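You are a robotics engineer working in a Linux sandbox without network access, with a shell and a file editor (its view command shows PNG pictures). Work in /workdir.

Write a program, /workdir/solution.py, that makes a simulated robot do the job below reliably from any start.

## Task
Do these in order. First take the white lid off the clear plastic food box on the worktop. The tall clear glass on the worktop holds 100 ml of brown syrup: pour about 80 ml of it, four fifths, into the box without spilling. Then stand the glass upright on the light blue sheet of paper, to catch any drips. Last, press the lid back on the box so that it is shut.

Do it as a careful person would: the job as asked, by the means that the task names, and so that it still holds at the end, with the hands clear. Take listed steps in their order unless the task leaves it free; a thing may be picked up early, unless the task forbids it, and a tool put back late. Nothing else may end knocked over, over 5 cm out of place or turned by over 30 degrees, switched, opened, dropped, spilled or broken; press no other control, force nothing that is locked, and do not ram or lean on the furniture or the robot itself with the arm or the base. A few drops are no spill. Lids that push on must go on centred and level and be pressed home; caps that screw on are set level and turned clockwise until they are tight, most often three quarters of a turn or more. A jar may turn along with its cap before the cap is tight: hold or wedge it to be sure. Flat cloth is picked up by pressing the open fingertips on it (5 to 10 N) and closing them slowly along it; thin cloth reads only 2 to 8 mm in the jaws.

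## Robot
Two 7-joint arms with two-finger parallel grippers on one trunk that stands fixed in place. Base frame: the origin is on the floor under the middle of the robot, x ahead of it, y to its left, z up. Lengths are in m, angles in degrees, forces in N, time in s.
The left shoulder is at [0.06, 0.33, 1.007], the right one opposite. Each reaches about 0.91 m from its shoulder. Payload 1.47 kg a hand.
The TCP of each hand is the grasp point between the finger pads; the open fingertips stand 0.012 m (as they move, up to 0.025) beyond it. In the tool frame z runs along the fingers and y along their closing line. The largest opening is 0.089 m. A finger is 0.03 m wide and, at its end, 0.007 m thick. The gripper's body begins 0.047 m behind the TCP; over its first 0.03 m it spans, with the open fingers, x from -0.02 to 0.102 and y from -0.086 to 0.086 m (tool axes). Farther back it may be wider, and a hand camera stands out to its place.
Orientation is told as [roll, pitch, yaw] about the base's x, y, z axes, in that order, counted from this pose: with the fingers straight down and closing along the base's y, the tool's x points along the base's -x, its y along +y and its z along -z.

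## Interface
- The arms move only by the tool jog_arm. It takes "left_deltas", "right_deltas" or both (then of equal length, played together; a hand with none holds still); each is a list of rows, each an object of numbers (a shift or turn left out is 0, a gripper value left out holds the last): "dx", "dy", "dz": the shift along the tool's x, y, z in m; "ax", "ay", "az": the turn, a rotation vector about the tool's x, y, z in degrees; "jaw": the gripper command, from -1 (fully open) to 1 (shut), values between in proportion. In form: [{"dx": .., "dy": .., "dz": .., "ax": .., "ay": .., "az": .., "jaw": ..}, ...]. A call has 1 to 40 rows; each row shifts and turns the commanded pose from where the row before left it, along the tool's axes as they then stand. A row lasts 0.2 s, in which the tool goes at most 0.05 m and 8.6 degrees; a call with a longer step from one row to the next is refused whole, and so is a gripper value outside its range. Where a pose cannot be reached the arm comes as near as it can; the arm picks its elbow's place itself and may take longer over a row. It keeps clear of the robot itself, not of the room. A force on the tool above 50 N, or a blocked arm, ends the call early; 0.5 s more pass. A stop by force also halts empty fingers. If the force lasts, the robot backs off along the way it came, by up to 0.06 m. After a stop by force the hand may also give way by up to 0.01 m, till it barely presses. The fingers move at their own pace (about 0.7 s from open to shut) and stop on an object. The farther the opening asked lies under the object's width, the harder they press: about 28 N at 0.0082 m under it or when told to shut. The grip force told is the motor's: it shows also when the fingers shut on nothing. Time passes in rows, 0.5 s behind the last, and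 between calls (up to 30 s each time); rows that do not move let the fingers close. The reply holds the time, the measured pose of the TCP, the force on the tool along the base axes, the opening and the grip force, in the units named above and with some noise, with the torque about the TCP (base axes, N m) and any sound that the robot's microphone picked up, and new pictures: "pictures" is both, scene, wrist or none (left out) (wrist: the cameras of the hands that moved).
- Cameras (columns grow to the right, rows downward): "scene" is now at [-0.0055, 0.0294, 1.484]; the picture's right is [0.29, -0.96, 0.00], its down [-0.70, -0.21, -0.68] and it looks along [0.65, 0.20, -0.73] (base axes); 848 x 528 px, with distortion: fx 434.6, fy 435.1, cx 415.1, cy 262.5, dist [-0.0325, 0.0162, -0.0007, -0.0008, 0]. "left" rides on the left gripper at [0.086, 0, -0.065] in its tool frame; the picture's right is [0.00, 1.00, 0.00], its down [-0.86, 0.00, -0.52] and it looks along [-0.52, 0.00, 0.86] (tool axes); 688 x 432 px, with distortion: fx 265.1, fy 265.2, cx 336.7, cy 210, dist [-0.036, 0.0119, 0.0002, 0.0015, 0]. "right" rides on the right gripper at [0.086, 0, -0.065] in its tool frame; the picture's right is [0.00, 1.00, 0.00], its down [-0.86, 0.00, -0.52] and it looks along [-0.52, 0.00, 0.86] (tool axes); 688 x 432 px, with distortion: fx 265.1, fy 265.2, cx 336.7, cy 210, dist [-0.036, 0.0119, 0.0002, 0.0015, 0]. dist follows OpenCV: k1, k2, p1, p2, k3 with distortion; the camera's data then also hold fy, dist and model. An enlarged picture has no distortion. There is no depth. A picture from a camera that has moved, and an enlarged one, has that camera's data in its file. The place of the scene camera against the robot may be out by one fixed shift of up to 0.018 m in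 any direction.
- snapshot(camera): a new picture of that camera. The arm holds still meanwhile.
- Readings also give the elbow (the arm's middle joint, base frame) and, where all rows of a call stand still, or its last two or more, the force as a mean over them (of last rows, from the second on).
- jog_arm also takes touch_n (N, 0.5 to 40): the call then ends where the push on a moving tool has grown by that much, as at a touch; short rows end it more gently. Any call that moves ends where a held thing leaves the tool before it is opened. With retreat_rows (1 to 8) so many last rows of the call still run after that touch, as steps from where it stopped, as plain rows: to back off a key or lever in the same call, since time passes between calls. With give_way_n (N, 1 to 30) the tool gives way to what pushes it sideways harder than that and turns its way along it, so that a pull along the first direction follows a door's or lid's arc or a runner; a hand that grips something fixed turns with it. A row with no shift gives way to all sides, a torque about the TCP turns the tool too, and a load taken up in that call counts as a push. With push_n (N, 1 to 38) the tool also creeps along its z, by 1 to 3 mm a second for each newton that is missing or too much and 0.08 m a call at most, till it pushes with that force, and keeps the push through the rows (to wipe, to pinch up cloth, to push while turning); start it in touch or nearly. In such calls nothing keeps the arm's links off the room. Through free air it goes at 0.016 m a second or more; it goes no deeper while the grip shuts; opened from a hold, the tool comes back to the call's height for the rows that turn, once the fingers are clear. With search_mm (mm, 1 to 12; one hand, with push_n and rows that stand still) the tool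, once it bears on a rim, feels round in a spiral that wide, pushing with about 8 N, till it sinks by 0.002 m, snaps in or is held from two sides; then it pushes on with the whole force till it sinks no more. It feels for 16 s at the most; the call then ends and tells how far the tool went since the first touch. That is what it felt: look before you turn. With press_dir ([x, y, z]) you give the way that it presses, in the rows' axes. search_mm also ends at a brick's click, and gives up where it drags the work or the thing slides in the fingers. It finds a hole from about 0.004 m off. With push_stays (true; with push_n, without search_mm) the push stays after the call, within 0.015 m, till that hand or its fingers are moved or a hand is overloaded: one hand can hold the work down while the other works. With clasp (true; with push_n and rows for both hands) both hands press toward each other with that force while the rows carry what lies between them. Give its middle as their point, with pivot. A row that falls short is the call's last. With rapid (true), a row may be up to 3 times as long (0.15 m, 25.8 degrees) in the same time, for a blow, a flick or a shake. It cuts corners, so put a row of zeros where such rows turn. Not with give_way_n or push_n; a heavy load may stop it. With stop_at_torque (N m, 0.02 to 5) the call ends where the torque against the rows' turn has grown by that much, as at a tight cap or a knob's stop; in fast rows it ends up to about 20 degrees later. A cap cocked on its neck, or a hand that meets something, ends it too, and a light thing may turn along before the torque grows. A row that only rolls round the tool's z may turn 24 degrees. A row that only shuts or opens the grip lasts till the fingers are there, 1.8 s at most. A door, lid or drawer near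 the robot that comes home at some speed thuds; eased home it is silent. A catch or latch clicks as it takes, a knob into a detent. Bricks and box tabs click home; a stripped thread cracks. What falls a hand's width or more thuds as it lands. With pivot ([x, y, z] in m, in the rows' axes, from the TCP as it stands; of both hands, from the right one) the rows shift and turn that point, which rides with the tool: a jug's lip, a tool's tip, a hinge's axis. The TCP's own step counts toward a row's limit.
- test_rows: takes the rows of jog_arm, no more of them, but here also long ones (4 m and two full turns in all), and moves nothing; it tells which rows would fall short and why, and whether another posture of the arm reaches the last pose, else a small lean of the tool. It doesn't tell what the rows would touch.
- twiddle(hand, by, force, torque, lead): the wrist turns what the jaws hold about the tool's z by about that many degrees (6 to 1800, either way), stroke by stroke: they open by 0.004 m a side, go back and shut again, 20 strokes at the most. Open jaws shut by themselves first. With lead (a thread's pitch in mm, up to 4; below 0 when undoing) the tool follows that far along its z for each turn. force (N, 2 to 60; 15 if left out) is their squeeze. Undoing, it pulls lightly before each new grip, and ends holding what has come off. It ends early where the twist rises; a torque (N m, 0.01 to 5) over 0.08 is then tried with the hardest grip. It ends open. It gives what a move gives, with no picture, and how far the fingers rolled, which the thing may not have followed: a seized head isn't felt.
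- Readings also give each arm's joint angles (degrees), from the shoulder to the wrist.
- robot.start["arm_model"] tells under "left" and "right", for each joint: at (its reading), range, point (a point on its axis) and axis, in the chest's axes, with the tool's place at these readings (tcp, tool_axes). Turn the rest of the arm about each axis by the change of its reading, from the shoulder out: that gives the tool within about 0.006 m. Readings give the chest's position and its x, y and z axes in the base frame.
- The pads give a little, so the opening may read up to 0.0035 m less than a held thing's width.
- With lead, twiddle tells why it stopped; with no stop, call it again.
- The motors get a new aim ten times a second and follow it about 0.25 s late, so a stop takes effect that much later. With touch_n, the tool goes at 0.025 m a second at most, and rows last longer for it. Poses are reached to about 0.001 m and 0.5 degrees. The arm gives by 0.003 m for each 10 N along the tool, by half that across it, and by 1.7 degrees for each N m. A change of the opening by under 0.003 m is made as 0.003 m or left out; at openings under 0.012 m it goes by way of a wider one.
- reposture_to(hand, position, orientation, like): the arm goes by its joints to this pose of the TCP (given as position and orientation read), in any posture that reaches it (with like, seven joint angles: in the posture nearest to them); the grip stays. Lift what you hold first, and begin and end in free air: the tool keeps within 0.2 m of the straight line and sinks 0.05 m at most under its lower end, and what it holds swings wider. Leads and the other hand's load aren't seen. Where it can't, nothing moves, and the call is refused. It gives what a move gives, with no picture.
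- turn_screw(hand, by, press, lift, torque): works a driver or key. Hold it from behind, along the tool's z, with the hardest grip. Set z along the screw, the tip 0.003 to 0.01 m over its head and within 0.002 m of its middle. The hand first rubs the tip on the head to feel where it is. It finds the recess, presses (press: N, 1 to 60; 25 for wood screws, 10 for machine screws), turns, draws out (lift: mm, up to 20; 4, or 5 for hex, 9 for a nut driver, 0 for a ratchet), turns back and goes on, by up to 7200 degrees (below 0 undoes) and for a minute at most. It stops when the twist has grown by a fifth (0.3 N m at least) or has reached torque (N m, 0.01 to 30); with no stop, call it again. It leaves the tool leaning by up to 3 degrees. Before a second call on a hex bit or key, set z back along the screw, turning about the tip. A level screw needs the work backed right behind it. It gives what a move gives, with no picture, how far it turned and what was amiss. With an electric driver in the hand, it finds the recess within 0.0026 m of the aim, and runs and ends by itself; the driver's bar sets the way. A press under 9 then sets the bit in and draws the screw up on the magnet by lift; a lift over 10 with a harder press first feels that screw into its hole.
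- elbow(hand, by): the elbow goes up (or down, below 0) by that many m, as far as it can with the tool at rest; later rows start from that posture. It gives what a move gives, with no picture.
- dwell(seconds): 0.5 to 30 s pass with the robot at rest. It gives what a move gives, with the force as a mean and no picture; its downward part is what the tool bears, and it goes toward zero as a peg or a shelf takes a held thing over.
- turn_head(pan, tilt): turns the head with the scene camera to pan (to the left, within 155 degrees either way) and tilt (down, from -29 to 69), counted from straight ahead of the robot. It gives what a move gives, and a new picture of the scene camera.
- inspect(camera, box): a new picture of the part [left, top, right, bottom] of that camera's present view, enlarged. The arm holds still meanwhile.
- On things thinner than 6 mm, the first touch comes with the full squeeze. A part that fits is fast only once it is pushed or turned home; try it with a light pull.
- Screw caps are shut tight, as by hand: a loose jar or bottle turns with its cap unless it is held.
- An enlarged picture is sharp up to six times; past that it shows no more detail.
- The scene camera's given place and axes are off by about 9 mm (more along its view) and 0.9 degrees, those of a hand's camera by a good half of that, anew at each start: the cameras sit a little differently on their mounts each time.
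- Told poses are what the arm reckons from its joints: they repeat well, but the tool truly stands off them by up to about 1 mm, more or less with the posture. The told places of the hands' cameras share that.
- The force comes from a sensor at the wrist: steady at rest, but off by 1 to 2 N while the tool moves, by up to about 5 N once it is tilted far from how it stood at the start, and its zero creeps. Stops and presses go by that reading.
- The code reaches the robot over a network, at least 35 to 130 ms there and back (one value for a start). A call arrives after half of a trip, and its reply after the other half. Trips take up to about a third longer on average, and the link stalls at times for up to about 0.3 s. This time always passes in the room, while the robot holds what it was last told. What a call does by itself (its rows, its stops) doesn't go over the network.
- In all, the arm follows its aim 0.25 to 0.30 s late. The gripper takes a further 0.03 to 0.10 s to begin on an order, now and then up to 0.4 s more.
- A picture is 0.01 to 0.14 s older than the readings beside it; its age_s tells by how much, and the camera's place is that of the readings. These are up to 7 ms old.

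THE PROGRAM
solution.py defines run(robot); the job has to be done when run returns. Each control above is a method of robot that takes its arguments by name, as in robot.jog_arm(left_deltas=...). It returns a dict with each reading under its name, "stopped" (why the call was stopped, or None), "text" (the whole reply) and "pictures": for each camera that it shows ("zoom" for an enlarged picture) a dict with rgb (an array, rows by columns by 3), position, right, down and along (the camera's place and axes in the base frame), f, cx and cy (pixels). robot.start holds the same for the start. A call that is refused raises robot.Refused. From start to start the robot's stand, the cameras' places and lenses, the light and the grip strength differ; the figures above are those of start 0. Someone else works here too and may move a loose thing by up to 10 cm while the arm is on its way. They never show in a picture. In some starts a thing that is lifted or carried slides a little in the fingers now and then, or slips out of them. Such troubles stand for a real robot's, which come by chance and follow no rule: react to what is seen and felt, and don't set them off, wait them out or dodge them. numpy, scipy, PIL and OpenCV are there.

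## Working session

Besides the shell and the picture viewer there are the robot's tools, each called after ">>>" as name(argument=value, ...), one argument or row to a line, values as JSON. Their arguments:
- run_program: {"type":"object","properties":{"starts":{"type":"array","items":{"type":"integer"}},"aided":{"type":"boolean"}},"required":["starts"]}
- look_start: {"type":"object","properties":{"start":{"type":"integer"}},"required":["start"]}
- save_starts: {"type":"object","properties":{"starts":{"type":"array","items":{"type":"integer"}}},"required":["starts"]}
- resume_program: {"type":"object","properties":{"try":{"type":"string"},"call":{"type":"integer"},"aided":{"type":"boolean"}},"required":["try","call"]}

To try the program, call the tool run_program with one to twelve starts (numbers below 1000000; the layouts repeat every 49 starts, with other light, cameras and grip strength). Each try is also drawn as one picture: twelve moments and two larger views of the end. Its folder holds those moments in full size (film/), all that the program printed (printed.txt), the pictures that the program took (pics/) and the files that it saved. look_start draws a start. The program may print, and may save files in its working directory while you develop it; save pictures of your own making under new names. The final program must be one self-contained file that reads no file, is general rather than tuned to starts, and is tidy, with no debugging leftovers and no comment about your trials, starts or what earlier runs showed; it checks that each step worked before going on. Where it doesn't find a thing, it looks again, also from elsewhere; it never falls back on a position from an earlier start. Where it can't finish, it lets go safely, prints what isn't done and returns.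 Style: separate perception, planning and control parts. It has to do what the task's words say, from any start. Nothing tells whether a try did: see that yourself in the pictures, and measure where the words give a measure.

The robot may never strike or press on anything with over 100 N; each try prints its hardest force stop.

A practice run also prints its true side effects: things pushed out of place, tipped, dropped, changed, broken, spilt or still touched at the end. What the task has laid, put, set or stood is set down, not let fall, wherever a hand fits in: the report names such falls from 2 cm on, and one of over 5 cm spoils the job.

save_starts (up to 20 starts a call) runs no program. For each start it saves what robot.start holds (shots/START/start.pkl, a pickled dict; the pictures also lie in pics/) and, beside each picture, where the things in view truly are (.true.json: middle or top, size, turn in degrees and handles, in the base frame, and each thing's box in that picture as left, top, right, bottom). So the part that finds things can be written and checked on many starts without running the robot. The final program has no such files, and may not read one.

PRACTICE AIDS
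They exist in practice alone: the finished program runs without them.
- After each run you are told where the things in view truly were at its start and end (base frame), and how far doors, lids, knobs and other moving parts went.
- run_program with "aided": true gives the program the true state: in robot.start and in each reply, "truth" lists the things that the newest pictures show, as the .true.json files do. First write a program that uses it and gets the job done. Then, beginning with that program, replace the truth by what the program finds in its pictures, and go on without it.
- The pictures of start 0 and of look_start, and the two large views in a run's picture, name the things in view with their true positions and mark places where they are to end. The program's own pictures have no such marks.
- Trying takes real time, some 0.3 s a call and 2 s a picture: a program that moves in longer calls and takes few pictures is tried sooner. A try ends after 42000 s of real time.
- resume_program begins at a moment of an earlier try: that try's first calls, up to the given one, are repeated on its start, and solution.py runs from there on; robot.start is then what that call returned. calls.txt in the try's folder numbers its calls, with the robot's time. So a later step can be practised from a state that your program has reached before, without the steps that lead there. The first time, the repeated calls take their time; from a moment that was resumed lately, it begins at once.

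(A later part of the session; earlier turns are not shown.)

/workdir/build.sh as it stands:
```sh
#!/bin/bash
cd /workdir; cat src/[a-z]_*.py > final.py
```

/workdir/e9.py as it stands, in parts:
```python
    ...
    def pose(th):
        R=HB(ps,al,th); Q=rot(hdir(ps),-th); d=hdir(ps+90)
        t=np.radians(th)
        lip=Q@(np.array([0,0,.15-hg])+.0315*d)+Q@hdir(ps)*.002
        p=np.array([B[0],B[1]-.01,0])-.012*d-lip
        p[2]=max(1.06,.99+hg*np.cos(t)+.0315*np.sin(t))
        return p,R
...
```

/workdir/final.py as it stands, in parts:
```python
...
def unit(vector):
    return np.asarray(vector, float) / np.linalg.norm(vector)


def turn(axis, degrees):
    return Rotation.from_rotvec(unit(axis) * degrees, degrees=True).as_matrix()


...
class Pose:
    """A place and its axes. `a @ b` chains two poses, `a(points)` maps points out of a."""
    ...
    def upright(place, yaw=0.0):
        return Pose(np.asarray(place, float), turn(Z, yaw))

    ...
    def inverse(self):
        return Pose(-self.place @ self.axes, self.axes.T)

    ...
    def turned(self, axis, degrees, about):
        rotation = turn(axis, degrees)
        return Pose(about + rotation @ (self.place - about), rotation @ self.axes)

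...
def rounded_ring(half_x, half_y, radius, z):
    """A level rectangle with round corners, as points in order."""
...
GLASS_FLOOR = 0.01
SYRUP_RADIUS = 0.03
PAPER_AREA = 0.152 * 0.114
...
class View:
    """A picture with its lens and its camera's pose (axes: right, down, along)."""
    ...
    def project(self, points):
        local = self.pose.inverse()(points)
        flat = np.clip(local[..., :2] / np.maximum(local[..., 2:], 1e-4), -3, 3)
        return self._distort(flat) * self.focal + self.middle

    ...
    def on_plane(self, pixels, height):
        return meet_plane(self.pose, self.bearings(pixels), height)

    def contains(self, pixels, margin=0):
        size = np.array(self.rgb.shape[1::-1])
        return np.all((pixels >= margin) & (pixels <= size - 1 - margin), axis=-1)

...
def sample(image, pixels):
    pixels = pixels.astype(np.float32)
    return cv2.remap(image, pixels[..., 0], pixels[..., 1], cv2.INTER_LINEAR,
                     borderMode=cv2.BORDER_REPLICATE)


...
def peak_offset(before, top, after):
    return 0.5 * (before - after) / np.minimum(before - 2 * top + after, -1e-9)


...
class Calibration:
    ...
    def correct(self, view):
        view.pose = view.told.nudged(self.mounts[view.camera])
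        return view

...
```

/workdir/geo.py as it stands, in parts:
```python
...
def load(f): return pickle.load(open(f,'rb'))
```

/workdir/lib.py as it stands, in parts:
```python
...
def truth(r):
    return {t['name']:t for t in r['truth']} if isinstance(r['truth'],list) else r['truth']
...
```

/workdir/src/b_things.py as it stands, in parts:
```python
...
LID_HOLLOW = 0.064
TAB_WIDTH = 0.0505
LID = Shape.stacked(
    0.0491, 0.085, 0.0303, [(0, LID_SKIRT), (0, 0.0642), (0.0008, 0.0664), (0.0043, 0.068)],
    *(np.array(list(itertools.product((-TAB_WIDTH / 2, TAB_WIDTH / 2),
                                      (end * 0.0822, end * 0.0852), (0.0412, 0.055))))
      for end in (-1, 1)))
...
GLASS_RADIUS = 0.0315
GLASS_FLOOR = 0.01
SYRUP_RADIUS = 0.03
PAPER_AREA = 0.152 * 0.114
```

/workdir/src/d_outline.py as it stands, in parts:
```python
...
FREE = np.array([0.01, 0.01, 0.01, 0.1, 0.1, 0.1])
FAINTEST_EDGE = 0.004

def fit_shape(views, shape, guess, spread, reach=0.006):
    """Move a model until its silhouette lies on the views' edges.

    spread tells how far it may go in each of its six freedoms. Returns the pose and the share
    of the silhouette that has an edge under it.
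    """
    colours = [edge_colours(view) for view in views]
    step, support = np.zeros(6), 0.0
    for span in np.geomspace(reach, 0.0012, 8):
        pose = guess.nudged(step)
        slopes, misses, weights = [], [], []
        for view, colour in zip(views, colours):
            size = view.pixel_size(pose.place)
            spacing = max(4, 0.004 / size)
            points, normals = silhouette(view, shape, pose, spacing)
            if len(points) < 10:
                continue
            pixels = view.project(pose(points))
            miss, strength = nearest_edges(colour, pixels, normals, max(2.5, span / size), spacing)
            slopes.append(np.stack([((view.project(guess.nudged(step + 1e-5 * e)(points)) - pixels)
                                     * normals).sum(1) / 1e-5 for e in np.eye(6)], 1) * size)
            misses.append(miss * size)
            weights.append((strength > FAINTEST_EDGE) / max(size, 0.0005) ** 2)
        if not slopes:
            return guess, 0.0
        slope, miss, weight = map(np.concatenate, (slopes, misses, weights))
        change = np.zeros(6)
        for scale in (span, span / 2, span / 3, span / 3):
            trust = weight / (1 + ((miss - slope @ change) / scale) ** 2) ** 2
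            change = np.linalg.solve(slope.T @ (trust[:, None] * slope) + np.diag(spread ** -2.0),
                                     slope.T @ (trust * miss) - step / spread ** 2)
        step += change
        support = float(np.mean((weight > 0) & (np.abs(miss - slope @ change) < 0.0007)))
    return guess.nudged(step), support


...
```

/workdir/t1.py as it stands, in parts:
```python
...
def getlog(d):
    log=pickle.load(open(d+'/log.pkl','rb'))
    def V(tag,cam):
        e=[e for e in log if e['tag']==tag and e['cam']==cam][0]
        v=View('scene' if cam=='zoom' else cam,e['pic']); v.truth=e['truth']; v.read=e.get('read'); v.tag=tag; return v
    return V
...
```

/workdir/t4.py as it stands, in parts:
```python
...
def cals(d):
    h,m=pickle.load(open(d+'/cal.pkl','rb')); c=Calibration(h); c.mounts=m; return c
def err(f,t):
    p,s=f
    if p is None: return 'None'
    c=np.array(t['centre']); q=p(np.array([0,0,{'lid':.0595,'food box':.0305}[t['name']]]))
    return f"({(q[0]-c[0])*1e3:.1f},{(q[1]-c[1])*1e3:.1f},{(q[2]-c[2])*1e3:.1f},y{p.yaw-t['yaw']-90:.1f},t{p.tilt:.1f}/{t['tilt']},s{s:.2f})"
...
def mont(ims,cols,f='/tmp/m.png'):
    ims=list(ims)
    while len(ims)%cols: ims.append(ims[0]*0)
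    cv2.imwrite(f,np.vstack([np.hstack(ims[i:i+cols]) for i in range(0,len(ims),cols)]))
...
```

```bash
cd /workdir && python - <<'EOF'
s=open('/workdir/src/d_outline.py').read()
s=s.replace("slopes, misses, weights = [], [], []","slopes, misses, sizes, clear = [], [], [], []")
s=s.replace("            weights.append((strength > FAINTEST_EDGE) / max(size, 0.0005) ** 2)\n","            sizes.append(np.full(len(miss), max(size, 0.0005)))\n            clear.append(strength > FAINTEST_EDGE)\n")
s=s.replace("slope, miss, weight = map(np.concatenate, (slopes, misses, weights))","slope, miss, size, clear = map(np.concatenate, (slopes, misses, sizes, clear))")
s=s.replace("            trust = weight / (1 + ((miss - slope @ change) / scale) ** 2) ** 2\n","            trust = clear / size ** 2 / (1 + ((miss - slope @ change) / np.maximum(scale, size)) ** 2) ** 2\n")
s=s.replace("support = float(np.mean((weight > 0) & (np.abs(miss - slope @ change) < 0.0007)))","support = float(np.mean(clear & (np.abs(miss - slope @ change) < np.maximum(size, 0.0007))))")
s=s.replace("FAINTEST_EDGE = 0.004","FAINTEST_EDGE = 0.002")
s+='''def find_pinched_lid(views, expected):
    """The pose of the lid in the fingers, where it may have swung about the pinch."""
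    pinch = expected(PINCH)
    best = (expected, 0.0)
    for swing in (0, 3, -3, 6, 9, -6, 12, 16, 20, 24, 28, 32):
        guess = expected.turned(expected.axes[:, 0], swing, pinch)
        best = max(best, fit_shape(views, LID, guess, FREE), key=lambda fit: fit[1])
        if best[1] > 0.85:
            break
    return fit_shape(views, LID, best[0], FREE, reach=0.003)


'''
open('/workdir/src/d_outline.py','w').write(s)
s=open('/workdir/src/b_things.py').read()
s=s.replace("TAB_WIDTH = 0.0505\n","TAB_WIDTH = 0.0505\nPINCH = np.array([0, 0.0837, 0.044])\n")
open('/workdir/src/b_things.py','w').write(s)
EOF
./build.sh; cat > t5.py <<'EOF'
from t4 import *
def toolpose(r,h): return Pose(np.array(r[h+'_position']),Rotation.from_euler('xyz',r[h+'_orientation'],degrees=True).as_matrix()@np.diag([-1.,1,-1]))
def rel(p): return f"[{' '.join(f'{x:.1f}' for x in (p(PINCH)-PINCH)*1e3)} | {' '.join(f'{x:.1f}' for x in Rotation.from_matrix(p.axes).as_rotvec(degrees=True))}]"
if __name__=='__main__':
  for d in sys.argv[1:]:
    V=getlog(d); cal=cals(d); C=lambda *a:cal.correct(V(*a)); print(d)
    T=V('mid','scene').truth; L=Pose.upright([*T['lid']['centre'][:2],cal.height])
    v=C('gripped','left'); H=toolpose(v.read,'left').inverse()@L
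    for tag,cams in(('gripped',['left']),('gripped',['zoom']),('peeled',['left']),('lifted',['left']),('open',['left']),('gdown',['left']),('lover',['left']),('lover',['zoom']),('lon',['left']),('lon',['zoom'])):
        vs=[C(tag,c) for c in cams]; E=toolpose(V(tag,'left').read,'left')@H; t=time.time()
        f=find_pinched_lid(vs,E)
        print('  ',tag,cams[0],err(f,vs[0].truth['lid']),rel(E.inverse()@f[0]),round(time.time()-t,1))
    v=C('lfree','zoom'); g=Pose.upright([*v.truth['lid']['centre'][:2],cal.height])
    print('   free',err(fit_shape([v],LID,g,FREE),v.truth['lid']),err(fit_shape([v,C('lfree','left')],LID,g,FREE),v.truth['lid']),'end',err(fit_shape([C('end','zoom')],LID,g,FREE),v.truth['lid']))
EOF
python t5.py runs/023_start[026]
```

```text
runs/023_start0
   gripped left (-0.7,0.5,0.6,y0.2,t0.2/0,s0.90) [-1.1 0.4 0.1 | -0.2 0.0 0.2] 0.1
   gripped zoom (-1.5,-0.0,1.3,y-0.1,t0.5/0,s0.98) [-1.4 -0.1 0.7 | -0.3 0.4 -0.1] 0.1
   peeled left (-0.4,0.5,-0.0,y0.2,t0.7/1,s0.89) [-0.9 0.5 0.2 | -0.7 -0.0 0.2] 0.1
   lifted left (-0.9,-0.2,-0.2,y0.2,t0.5/0,s0.97) [-1.0 -0.1 0.3 | -0.6 0.0 0.2] 0.0
   open left (-0.6,0.5,0.6,y0.1,t0.5/0,s0.96) [-0.9 0.2 0.3 | -0.6 -0.0 0.1] 0.1
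   gdown left (-0.5,0.0,0.2,y0.1,t0.4/0,s0.95) [-1.0 0.0 0.3 | -0.5 0.0 0.1] 0.1
   lover left (-0.9,0.1,-0.1,y0.7,t11.5/12,s0.98) [-0.6 -0.1 0.7 | -0.5 0.1 0.2] 0.1
   lover zoom (-1.1,0.2,-0.2,y0.7,t11.2/12,s1.00) [-0.9 0.1 1.0 | -0.3 0.4 0.2] 0.1
   lon left (-1.3,0.9,0.7,y-0.0,t0.3/0,s0.89) [-1.1 0.4 0.3 | -1.0 0.0 0.1] 0.1
   lon zoom (-1.0,0.5,0.3,y0.2,t0.4/0,s0.98) [-1.2 0.1 0.3 | -0.7 0.2 0.4] 0.1
   free (-0.8,-0.5,-0.7,y0.1,t0.2/0,s1.00) (-1.3,-0.5,-0.2,y-0.0,t0.3/0,s0.96) end (-0.5,-0.2,-2.1,y0.2,t0.3/0,s1.00)
runs/023_start2
   gripped left (0.2,0.7,0.8,y0.6,t0.2/0,s0.97) [-0.2 0.6 0.4 | -0.1 -0.1 -0.4] 0.1
   gripped zoom (-0.7,-0.4,1.5,y0.6,t0.4/0,s0.97) [-1.2 -0.4 1.5 | 0.1 0.4 -0.4] 0.1
   peeled left (0.4,0.5,-0.0,y-0.4,t0.5/0,s0.96) [-0.0 0.4 0.5 | -0.6 -0.1 -0.5] 0.1
   lifted left (0.1,-0.0,0.5,y0.6,t0.5/0,s0.95) [0.0 0.3 0.6 | -0.6 -0.1 -0.4] 0.1
   open left (-0.2,0.8,0.1,y0.6,t0.5/0,s0.93) [-0.2 0.6 0.7 | -0.6 -0.1 -0.4] 0.1
   gdown left (-0.1,0.7,0.7,y0.6,t0.3/0,s0.95) [-0.2 0.6 0.6 | -0.4 -0.1 -0.5] 0.1
   lover left (0.3,0.3,0.6,y1.1,t11.8/12,s0.95) [0.0 0.6 0.2 | -0.5 -0.1 -0.4] 0.0
   lover zoom (0.6,0.0,0.1,y1.2,t11.1/12,s1.00) [-0.2 0.5 0.3 | 0.0 0.4 -0.2] 0.0
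   lon left (0.1,-0.0,0.1,y0.4,t0.8/1,s0.97) [0.1 0.3 0.4 | -1.1 -0.0 -0.5] 0.1
   lon zoom (-0.9,-0.7,0.6,y0.6,t0.4/1,s0.99) [-1.1 -0.3 1.4 | -0.8 0.4 -0.3] 0.1
   free (-0.8,-0.9,0.5,y0.6,t0.4/0,s1.00) (0.1,-0.6,-0.5,y0.5,t0.2/0,s0.94) end (-0.8,-1.0,-0.5,y0.5,t0.4/0,s0.99)
runs/023_start6
   gripped left (-0.7,0.2,0.9,y-0.0,t0.2/0,s0.89) [-0.6 0.1 0.3 | -0.2 0.0 -0.0] 0.0
   gripped zoom (-1.0,-0.4,1.2,y-0.3,t0.4/0,s1.00) [-0.7 -0.5 0.5 | -0.2 0.4 -0.3] 0.0
   peeled left (-0.4,0.1,0.9,y-0.0,t0.4/0,s0.95) [-0.6 0.2 0.4 | -0.4 0.0 -0.2] 0.0
   lifted left (-0.5,0.2,0.7,y-0.0,t0.5/0,s0.99) [-0.7 0.3 0.5 | -0.5 -0.1 -0.0] 0.0
   open left (-0.9,0.4,0.7,y-0.0,t4.0/4,s0.99) [-0.7 0.1 0.5 | 4.0 -0.1 -0.0] 0.1
   gdown left (-0.6,0.0,0.2,y-0.1,t4.3/4,s0.99) [-0.5 0.1 0.6 | 4.3 -0.0 -0.1] 0.1
   lover left (-0.8,-0.2,0.6,y0.8,t8.2/8,s0.99) [-1.1 -0.0 0.7 | 4.3 -0.0 0.0] 0.1
   lover zoom (0.2,-0.2,-0.3,y1.2,t7.7/8,s1.00) [-0.8 0.2 0.8 | 5.1 0.1 0.4] 0.1
   lon left (-0.5,-0.1,0.3,y-0.0,t0.7/1,s0.93) [-0.7 0.3 0.5 | -1.1 0.1 -0.1] 0.0
   lon zoom (-0.1,-0.7,-0.3,y-0.0,t0.7/1,s1.00) [-0.4 -0.2 0.2 | -1.0 0.3 -0.0] 0.1
   free (0.0,-0.8,-0.5,y0.0,t0.2/0,s1.00) (-0.3,-0.7,-0.1,y-0.0,t0.3/0,s0.96) end (0.3,-0.2,-1.5,y-0.1,t0.3/0,s1.00)
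```

```bash
cd /workdir && cat > src/e_glass.py <<'EOF'
# ======================================================================================
# Perception: syrup, glass and paper
# ======================================================================================

def brownness(view):
    """How much more red than blue each pixel is, against the light's own colour."""
    red, _, blue = np.log(view.rgb.astype(np.float32) + 12).transpose(2, 0, 1)
    tint = cv2.GaussianBlur(red - blue, (0, 0), 0.7)
    return tint - np.percentile(tint[blue > np.median(blue)], 20)


def blobs(mask, least):
    """The pixels (column, row) of each large enough patch in a mask."""
    count, labels, stats, _ = cv2.connectedComponentsWithStats(mask.astype(np.uint8))
    return [np.argwhere(labels == k)[:, ::-1] for k in range(1, count)
            if stats[k, cv2.CC_STAT_AREA] >= least]


def find_syrup(view, height):
    """Where the glass stands, from its dark syrup in a view from above, or None."""
    green = view.rgb[..., 1].astype(np.float32)
    rows, columns = np.mgrid[:green.shape[0]:8, :green.shape[1]:8]
    on_top = within_reach(view.on_plane(np.dstack([columns, rows]), height))
    if not on_top.any():
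        return None
    dark = green < 0.42 * np.percentile(green[::8, ::8][on_top], 70)
    mask = (dark & (brownness(view) > 0.1)).astype(np.uint8)
    mask = cv2.morphologyEx(mask, cv2.MORPH_CLOSE, np.ones((3, 3)))
    mask = cv2.morphologyEx(mask, cv2.MORPH_OPEN, np.ones((3, 3)))
    column = np.concatenate([rounded_ring(*[SYRUP_RADIUS] * 3, z) for z in (-0.02, 0.02)])
    best, best_overlap = None, 0.55
    for pixels in blobs(mask, 60):
        middle = view.on_plane(pixels.mean(0), height + GLASS_FLOOR + 0.02)
        if not within_reach(middle):
            continue
        seen = cv2.convexHull(pixels.astype(np.float32))
        expected = cv2.convexHull(view.project(middle + column).astype(np.float32))
        common = cv2.intersectConvexConvex(seen, expected)[0]
        filled = min(1.0, len(pixels) / max(cv2.contourArea(seen), 1))
        overlap = filled * common / (cv2.contourArea(seen) + cv2.contourArea(expected) - common)
        if overlap > best_overlap:
            best, best_overlap = np.array([*middle[:2], height]), overlap
    return best


def within_reach(points):
    return (np.abs(points[..., 0] - 0.62) < 0.38) & (np.abs(points[..., 1]) < 0.5)


def strongest_step(profile, stations, rising, near, reach):
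    """Where a profile rises (or falls) most steeply around near, and by how much."""
    slope = ndimage.gaussian_filter1d(profile, 1.5, order=1) * (1 if rising else -1)
    k = np.argmax(np.where(np.abs(stations - near) <= reach, slope, -np.inf))
    k = int(np.clip(k, 8, len(stations) - 9))
    fine = np.clip(peak_offset(*slope[k - 1:k + 2]), -1, 1)
    return stations[k] + fine * (stations[1] - stations[0]), abs(profile[k + 8] - profile[k - 8])


@dataclass(frozen=True)
class SyrupSighting:
    """A glass seen from its side: its pose, and how deep its syrup stands."""
    glass: Pose
    depth: float


def sight_syrup(view, glass):
    """Measure an upright glass from close by; glass is where it is expected."""
    tint = brownness(view)
    floor, top = GLASS_FLOOR, None
    for _ in range(3):
        eye = glass.inverse()(view.pose.place)
        facing = unit(eye * [1, 1, 0])
        side = np.cross(Z, facing)
        heights = np.arange(-0.02, 0.09, 0.0002)
        wall = np.array([SYRUP_RADIUS * (np.cos(a) * facing + np.sin(a) * side)
                         for a in np.radians(np.linspace(-45, 45, 19))])
        pixels = view.project(glass(wall[:, None] + heights[:, None] * Z))
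        profile = np.median(sample(tint, pixels), axis=0)
        labels, count = ndimage.label(profile > 0.55)
        if count == 0:
            return None
        run = heights[labels == 1 + np.bincount(labels)[1:].argmax()]
        floor, floor_step = strongest_step(profile, heights, True, run[0], 0.002)
        top, top_step = strongest_step(profile, heights, False, run[-1], 0.002)

        offsets = np.arange(-0.06, 0.06, 0.0002)
        levels = floor + (top - floor) * np.linspace(0.3, 0.7, 9)
        across = np.median(sample(tint * (view.rgb[..., 1] < 110), view.project(glass(
            offsets[:, None] * side + levels[:, None, None] * Z))), axis=0)
        inside = offsets[ndimage.binary_opening(across > 0.55, iterations=5)]
        if len(inside) < 100:
            return None
        edges = [strongest_step(across, offsets, rising, near, 0.002)[0]
                 for rising, near in ((True, inside[0]), (False, inside[-1]))]
        span = np.linalg.norm(eye[:2])
        angles = np.arctan2(edges, span)
        reach = SYRUP_RADIUS / np.sin(np.ptp(angles) / 2)
        axis = eye * [1, 1, 0] + reach * (np.sin(angles.mean()) * side
                                          - np.cos(angles.mean()) * facing)
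        glass = Pose(glass(axis + (floor - GLASS_FLOOR) * Z), glass.axes)
    return SyrupSighting(glass, top - floor)


def find_paper(view, height):
    """The middle of the light blue sheet and the share of it that shows, or None."""
    red, green, blue = np.log(view.rgb.astype(np.float32) + 12).transpose(2, 0, 1)
    mask = (blue - red > 0.2) & (green - red > 0.18) & (green > np.percentile(green, 25))
    best = None
    for pixels in blobs(cv2.morphologyEx(mask.astype(np.uint8), cv2.MORPH_OPEN, np.ones((3, 3))), 60):
        points = view.on_plane(pixels, height)
        if not within_reach(points.mean(0)):
            continue
        middle, sides, _ = cv2.minAreaRect(points[:, :2].astype(np.float32))
        share = sides[0] * sides[1] / PAPER_AREA
        if 0.4 < share < 1.4 and (best is None or abs(share - 1) < abs(best[1] - 1)):
            best = np.array([*middle, height]), share
    return best


EOF
./build.sh; cat > t6.py <<'EOF'
from t5 import *
if __name__=='__main__':
  for d in sys.argv[1:]:
    V=getlog(d); cal=cals(d); C=lambda *a:cal.correct(V(*a)); print(d)
    e=lambda p,t: None if p is None else np.round((p-t['centre'])[:2]*1000,1).tolist()
    print('  find',[e(find_syrup(C(k,c),cal.height),V(k,c).truth['tall glass']) for k,c in(('head','scene'),('mid','scene'),('open','scene'),('ghover','scene'),('ghover','zoom'),('mid','right'),('start','right'))])
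    o=[]
    for k,c in(('mid','scene'),('gpour','scene'),('gover','scene'),('gover','zoom')):
        f=find_paper(C(k,c),cal.height); o.append(f and (e(f[0],V(k,c).truth['craft paper']),round(f[1],2)))
    print('  paper',o)
    o=[]
    for k in('ghover','gpre','ggrip','glift','gpour','gover'):
        v=C(k,'right'); t=np.array(v.truth['tall glass']['centre'])-[0,0,.075]
        s=sight_syrup(v,Pose.upright(t+[.004,-.003,.002]))
        o.append(s and f"{np.round((s.glass.place-t)*1000,1)} {s.depth*1000:.1f}")
    print('  ',*o)
EOF
python t6.py runs/023_start*
```

```text
runs/023_start0
  find [[4.8, -1.3], [4.5, -1.2], [8.4, 0.9], [4.7, -1.6], [3.5, -1.6], [7.5, 4.2], [2.0, 2.3]]
  paper [([0.4, 3.9], 0.94), None, ([0.0, 0.3], 1.0), ([13.9, -1.2], 0.8)]
   [-0.7  2.2  6. ] 37.6 [-0.2  1.9  5.1] 20.8 [  3.9  25.1 -82.2] 90.4 [  0.9  10.  -61.5] 84.5 [  6.2  34.9 -55.8] 79.0 [  6.5  15.3 -66.6] 72.4
runs/023_start1
  find [[4.5, -1.8], [4.6, -1.7], [5.2, -5.8], [4.9, -2.0], [3.9, -2.3], None, [3.9, 0.7]]
  paper [([5.0, -0.2], 1.03), None, ([-0.1, -0.8], 0.99), ([-0.9, -0.5], 1.0)]
   [1.6 4.  4.1] 38.1 [1.  2.9 4.2] 10.9 [15.1 13.6 21. ] 22.4 [-0.2  1.7  5.1] 12.2 [4.1 6.1 2.6] 43.3 [2.9 6.  2.7] 14.0
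runs/023_start2
  find [[6.6, -0.7], [5.8, -0.7], [0.7, 10.2], [6.7, -0.9], [5.2, -1.3], None, [7.0, -0.2]]
  paper [([8.6, -16.7], 0.54), None, ([1.7, 0.5], 0.98), ([0.8, -0.5], 1.0)]
   [3.3 0.7 6. ] 38.0 [3.7 0.9 5.2] 12.7 [ 2.2 -1.1  5.3] 17.0 [ 5.1  2.1 22.3] 12.4 [2.3 1.4 4.4] 40.2 None
runs/023_start3
  find [[4.5, -1.3], [4.8, -1.5], None, [4.8, -1.5], [3.7, -2.0], [6.6, 2.7], [4.9, 0.9]]
  paper [([0.3, 2.2], 0.94), None, ([-0.6, 0.4], 0.97), ([11.4, -0.8], 0.84)]
   [0.4 3.2 5.5] 38.0 [ 0.8  3.4 19.5] 17.3 [ 8.4  9.1 23.7] 24.2 [ 1.2  2.7 20.3] 24.5 [-0.6  7.7  5. ] 39.7 [-0.8  1.7  2.6] 13.6
runs/023_start5
  find [[5.6, -0.9], [5.3, -0.9], [8.5, 1.0], [5.5, -1.4], [4.1, -1.4], [6.6, 1.6], [5.1, -1.4]]
  paper [([1.3, -22.4], 0.44), None, ([-0.8, -0.1], 0.97), ([-0.2, -0.7], 1.0)]
   [-0.4  0.   5.9] 37.8 [ 0.3  1.5 -5.7] 19.7 [-0.8  0.6  6.5] 16.7 [-0.9  0.4  5.1] 15.7 [ 1.1 10.4  1.2] 44.4 [4.8 9.6 4.1] 14.3
runs/023_start6
  find [[4.2, -1.6], [4.2, -1.7], [12.2, -9.7], [5.1, -2.1], [4.0, -2.4], None, [4.6, -1.6]]
  paper [([2.1, 22.7], 0.57), None, ([0.1, -0.6], 0.98), ([-0.9, -0.6], 1.0)]
   [1.6 1.4 5.3] 37.8 [0.5 1.2 5.7] 17.7 [-0.2  0.1  5.1] 23.3 [ 7.2  7.2 28.5] 16.8 [ 2.2  6.8 13.4] 31.7 [ 3.1  7.6 12.2] 11.6
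```

```bash
cd /workdir && cat > t7.py <<'EOF'
from t5 import *
ims=[]
for d,k in(('023_start0','gpre'),('023_start0','glift'),('023_start1','gpre'),('023_start1','glift'),('023_start6','gpre'),('023_start6','glift')):
    d='runs/'+d; V=getlog(d); v=cals(d).correct(V(k,'right'))
    t=np.array(v.truth['tall glass']['centre'])-[0,0,.075]
    c=v.project(t+[0,0,.032]); w=130 if k=='gpre' else 280
    M=np.array([[300/w,0,150-c[0]*300/w],[0,300/w,170-c[1]*300/w]])
    f=lambda im:cv2.warpAffine(im,M,(300,340),flags=cv2.INTER_CUBIC)
    b=brownness(v)
    ims.append(np.vstack([f(v.rgb[...,::-1].copy()),f(cv2.applyColorMap(np.clip(b*160,0,255).astype(np.uint8),cv2.COLORMAP_TURBO))]))
    px=v.project(t+np.array([[0,0,z] for z in(.016,.022,.03,.04,.048)])+unit((v.pose.place-t)*[1,1,0])*.03).astype(int)
    print(k,[v.rgb[y,x].tolist() for x,y in px],[round(float(b[y,x]),2) for x,y in px])
mont(ims,6)
EOF
python t7.py
```

```text
gpre [[180, 125, 67], [79, 36, 26], [94, 39, 27], [60, 41, 31], [70, 41, 31]] [0.77, 0.76, 0.84, 0.41, 0.52]
glift [[167, 146, 130], [96, 47, 26], [91, 44, 36], [61, 42, 31], [72, 41, 33]] [0.16, 0.97, 0.7, 0.45, 0.58]
gpre [[133, 78, 39], [88, 41, 35], [65, 40, 34], [62, 37, 30], [62, 39, 33]] [0.99, 0.74, 0.48, 0.53, 0.45]
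glift [[126, 95, 63], [91, 45, 35], [63, 37, 32], [62, 37, 29], [84, 47, 40]] [0.6, 0.8, 0.51, 0.55, 0.62]
gpre [[146, 117, 69], [60, 31, 25], [65, 33, 26], [51, 33, 28], [50, 32, 26]] [0.68, 0.68, 0.72, 0.49, 0.51]
glift [[109, 90, 57], [83, 44, 21], [79, 39, 31], [57, 36, 29], [58, 38, 30]] [0.58, 1.08, 0.78, 0.54, 0.53]
```

View /tmp/m.png

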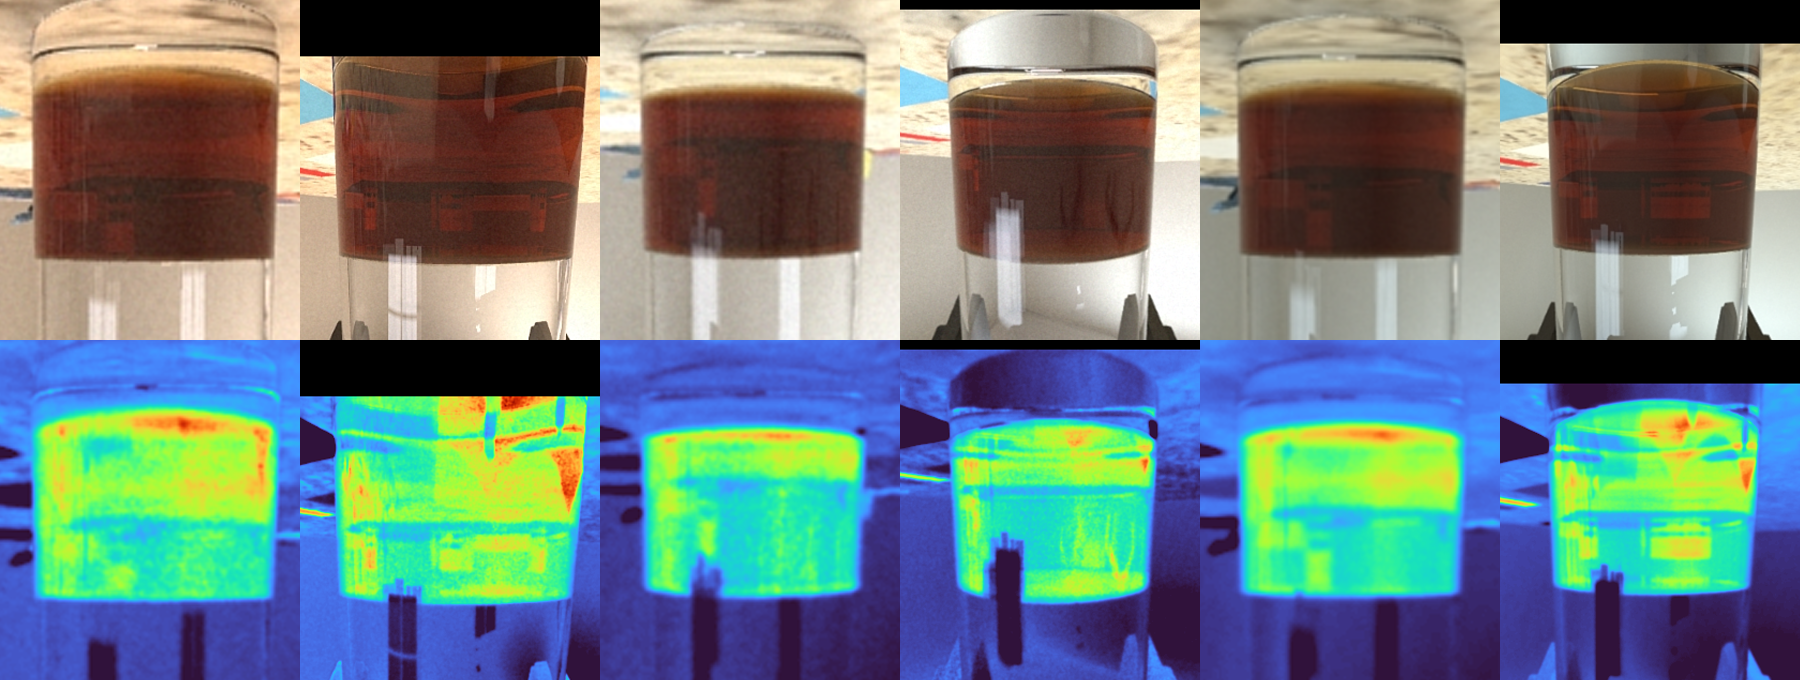

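```bash
cd /workdir && python - <<'EOF'
s=open('/workdir/src/e_glass.py').read()
s=s.replace('''def blobs(mask, least):''','''def syrupness(view):
    """About one on syrup, which is brown and lets no blue through, and zero elsewhere."""
    blue = view.rgb[..., 2].astype(np.float32)
    dark = np.clip((1 - blue / np.percentile(blue, 60)) / 0.75, 0, 1)
    return dark * np.clip(brownness(view) / 0.25, 0, 1)


def blobs(mask, least):''')
s=s.replace("    tint = brownness(view)\n    floor","    tint = syrupness(view)\n    floor").replace("tint * (view.rgb[..., 1] < 110)","tint")
open('/workdir/src/e_glass.py','w').write(s)
s=open('/workdir/src/b_things.py').read()
s=s.replace("GLASS_FLOOR = 0.01\n","GLASS_FLOOR = 0.015\n")
open('/workdir/src/b_things.py','w').write(s)
EOF
./build.sh; python t6.py runs/023_start* | grep -v paper
```

```text
runs/023_start0
  find [[-1.3, -0.1], [-1.6, -0.0], [2.2, 2.1], [-1.4, -0.5], [-2.6, -0.4], [5.1, 3.8], [-4.1, 1.3]]
   [-1.5  0.3  0.6] 38.6 [-1.1 -0.2 -0.3] 38.6 [ -0.4   1.1 -44.1] 73.6 [ -0.5   1.7 -51. ] 74.5 [ -1.3   3.5 -51.4] 79.7 [  0.5   4.3 -52. ] 73.6
runs/023_start1
  find [[-1.1, -0.1], [-1.0, -0.0], [-0.5, -4.1], [-0.8, -0.3], [-1.8, -0.7], None, [-2.1, -0.1]]
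   [-0.4  0.2 -0.4] 38.9 [-0.4  0.5 -1.3] 39.0 [-0.3 -0.2 -0.6] 38.8 [-0.7  0.2 -0.3] 38.8 [-0.1 -0.4  0. ] 38.7 [ 0.3  0.1 -0.3] 39.0
runs/023_start2
  find [[0.8, 0.1], [0.1, 0.1], [-5.0, 10.8], [0.9, -0.2], [-0.5, -0.6], None, [1.8, -1.1]]
   [ 1.7 -2.4  1.8] 38.0 [ 2.1 -1.7 -0. ] 39.1 [ 1.9 -2.   0.4] 38.5 [ 1.3 -1.5  0.2] 38.5 [ 1.6 -0.7  0.3] 38.5 [ 1.2 -1.4  0.9] 38.7
runs/023_start3
  find [[-0.7, -0.2], [-0.4, -0.3], None, [-0.4, -0.3], [-1.5, -0.8], [4.4, 2.3], [0.4, 0.3]]
   [-1.   1.   0.8] 38.4 [-0.8  1.4 -0.4] 38.9 [-0.6  0.8  0.3] 38.6 [-0.9  0.9  0.4] 38.6 [-1.2  1.1  0.7] 38.5 [-0.9  1.   0.1] 38.8
runs/023_start5
  find [[-0.7, 0.2], [-1.1, 0.3], [2.2, 2.1], [-0.8, -0.3], [-2.1, -0.2], [4.3, 1.3], [-0.7, -1.4]]
   [-0.6 -0.3  0.3] 38.7 [-0.4  0.4 -0.6] 39.2 [-1.  -0.1  0.3] 38.6 [-1.  -0.2  0.4] 38.6 [-1.  -0.3  0. ] 38.5 [-0.4  0.7  0.5] 38.7
runs/023_start6
  find [[-1.6, 0.0], [-1.5, -0.1], [6.4, -8.0], [-0.7, -0.5], [-1.8, -0.8], None, [-0.5, -1.2]]
   [ 1.5  1.2 -1.1] 39.8 [0.  0.2 0.1] 38.7 [-0.5 -0.6  0.4] 38.4 [-0.4 -0.2  0.3] 38.5 [-0.6  0.   0.8] 38.4 [ 0.3 -0.   0.5] 38.2
```

```bash
cd /workdir && python - <<'EOF'
s=open('/workdir/src/e_glass.py').read()
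i=s.index('def strongest_step'); j=s.index('def find_paper')
s=s[:i]+'''def strongest_step(profile, stations, rising, near):
    """Where a profile rises (or falls) most steeply within 2 mm of near."""
    slope = ndimage.gaussian_filter1d(profile, 1.5, order=1) * (1 if rising else -1)
    k = np.argmax(np.where(np.abs(stations - near) <= 0.002, slope, -np.inf))
    k = int(np.clip(k, 1, len(stations) - 2))
    return stations[k] + np.clip(peak_offset(*slope[k - 1:k + 2]), -1, 1) * np.diff(stations)[0]


def syrup_band(view, syrup, glass, facing):
    """The heights in the glass between which syrup lies against its near wall, or None."""
    heights = np.arange(-0.015, 0.09, 0.0002)
    wall = np.array([SYRUP_RADIUS * turn(Z, a) @ facing for a in np.linspace(-50, 50, 21)])
    pixels = view.project(glass(wall[:, None] + heights[:, None] * Z))
    shown = view.contains(pixels, 1)
    usable = shown.sum(0) >= 4
    profile = np.ma.median(np.ma.array(sample(syrup, pixels), mask=~shown), axis=0)
    heights, profile = heights[usable], profile.filled(0)[usable]
    labels, count = ndimage.label(profile > 0.55)
    if count == 0:
        return None
    run = heights[labels == 1 + np.bincount(labels)[1:].argmax()]
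    if len(run) < 8 or run[0] < heights[0] + 0.0006:
        return None
    return (strongest_step(profile, heights, True, run[0]),
            strongest_step(profile, heights, False, run[-1]))


def syrup_sides(view, syrup, glass, side, band):
    """How far to either side of the glass's expected axis the syrup reaches, or None."""
    offsets = np.arange(-0.06, 0.06, 0.0002)
    levels = band[0] + (band[1] - band[0]) * np.linspace(0.3, 0.7, 9)
    profile = np.median(sample(syrup, view.project(glass(
        offsets[:, None] * side + levels[:, None, None] * Z))), axis=0)
    solid = ndimage.binary_opening(profile > 0.55, iterations=3)
    labels, count = ndimage.label(ndimage.binary_closing(solid, iterations=25))
    if count == 0:
        return None
    run = offsets[labels == 1 + np.bincount(labels)[1:].argmax()]
    if not 0.045 < np.ptp(run) < 0.085:
        return None
    return (strongest_step(profile, offsets, True, run[0]),
            strongest_step(profile, offsets, False, run[-1]))


def sight_glass(view, glass):
    """Measure an upright glass from close by, at its side, around where it is expected.

    Returns its pose and the depth of its syrup, or None.
    """
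    syrup = syrupness(view)
    for _ in range(3):
        eye = glass.inverse()(view.pose.place) * [1, 1, 0]
        facing = unit(eye)
        side = np.cross(Z, facing)
        band = syrup_band(view, syrup, glass, facing)
        sides = band and syrup_sides(view, syrup, glass, side, band)
        if not sides:
            return None
        angles = np.arctan2(sides, np.linalg.norm(eye))
        reach = SYRUP_RADIUS / np.sin(np.ptp(angles) / 2)
        axis = eye + reach * (np.sin(angles.mean()) * side - np.cos(angles.mean()) * facing)
        glass = Pose(glass(axis + (band[0] - GLASS_FLOOR) * Z), glass.axes)
    return glass, band[1] - band[0]


'''+s[j:]
open('/workdir/src/e_glass.py','w').write(s)
EOF
./build.sh; sed -i 's/sight_syrup/sight_glass/; s/s.glass.place/s[0].place/; s/s.depth/s[1]/' t6.py; python t6.py runs/023_start[012] | grep -v -e paper -e find; cat > t8.py <<'EOF'
from t5 import *
for n in('r3','r4','u0','u2'):
    v=View('right',pickle.load(open(f'runs/015_start4/{n}.pkl','rb')))
    # tool pose from the camera
    Rc=np.array([[0,1,0],[-.857,0,-.515],[-.515,0,.857]]).T
    tool=v.told@Pose(np.array([.086,0,-.065]),Rotation.from_matrix(Rc).as_matrix()).inverse()
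    g=Pose.upright(tool.place-[0,0,.1]); s=sight_glass(v,g)
    print(n,s and((s[0].place-g.place)*1e3,s[1]*1e3))
    eye=g.inverse()(v.pose.place)*[1,1,0]; f=unit(eye)
    h=np.arange(0.005,.06,.001); wall=np.array([SYRUP_RADIUS*turn(Z,a)@f for a in np.linspace(-50,50,21)])
    px=v.project(g(wall[:,None]+h[:,None]*Z)); print((np.median(sample(syrupness(v),px),0)*99).astype(int))
EOF
python t8.py
```

```text
runs/023_start0
   [-1.5  0.3  0.6] 38.6 [-1.1 -0.2 -0.4] 38.7 None None [-1.1 -0.   2.4] 35.9 None
runs/023_start1
   [-0.3  0.3 -0.5] 39.0 [-0.4  0.5 -1.4] 39.0 [-0.3 -0.2 -0.6] 38.8 [-0.8  0.2 -0.3] 38.8 [-0.1 -0.4  0. ] 38.7 [ 0.3  0.1 -0.3] 39.0
runs/023_start2
   [ 1.7 -2.4  1.8] 37.9 [ 2.1 -1.7 -0. ] 39.1 [ 1.9 -2.   0.4] 38.5 [ 1.3 -1.5  0.2] 38.6 [ 1.6 -0.7  0.3] 38.5 [ 1.2 -1.4  0.9] 38.7
r3 (array([ 4.44, -0.88, -4.77]), np.float64(38.42926319837581))
[13 12 10 13 13 25 56 78 83 87 90 98 99 99 99 99 99 99 99 99 99 99 99 99 99 99 99 99 99 99 99 99 99 99 99 99 99 99 99 99 99 99 98 73  0  0  0  0  0  0  0  0  0
  0  0]
r4 (array([ 4.48, -0.95, -4.64]), np.float64(38.24197146594534))
[14 13 10 12 14 23 54 77 84 86 98 98 99 99 99 99 99 99 99 99 99 99 99 99 99 99 99 99 99 99 99 99 99 99 99 99 99 99 99 99 99 99 97 70  0  0  0  0  0  0  0  0  0
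  0  0]
u0 None
[75 78 80 88 89 90 96 99 97 98 98 99 99 99 98 94 60 53 50 45 43 41 34 29 22 17  0  0  0  0  0  0  0  0  0  0  0  0  0  0  0  0  0  0  0  0  0  0  0  0  0  0  0
  0  0]
u2 None
[75 77 79 85 88 89 95 98 97 97 98 99 99 99 99 94 58 53 50 43 44 40 36 30 20 17  0  0  0  0  0  0  0  0  0  0  0  0  0  0  0  0  0  0  0  0  0  0  0  0  0  0  0
  0  0]
```

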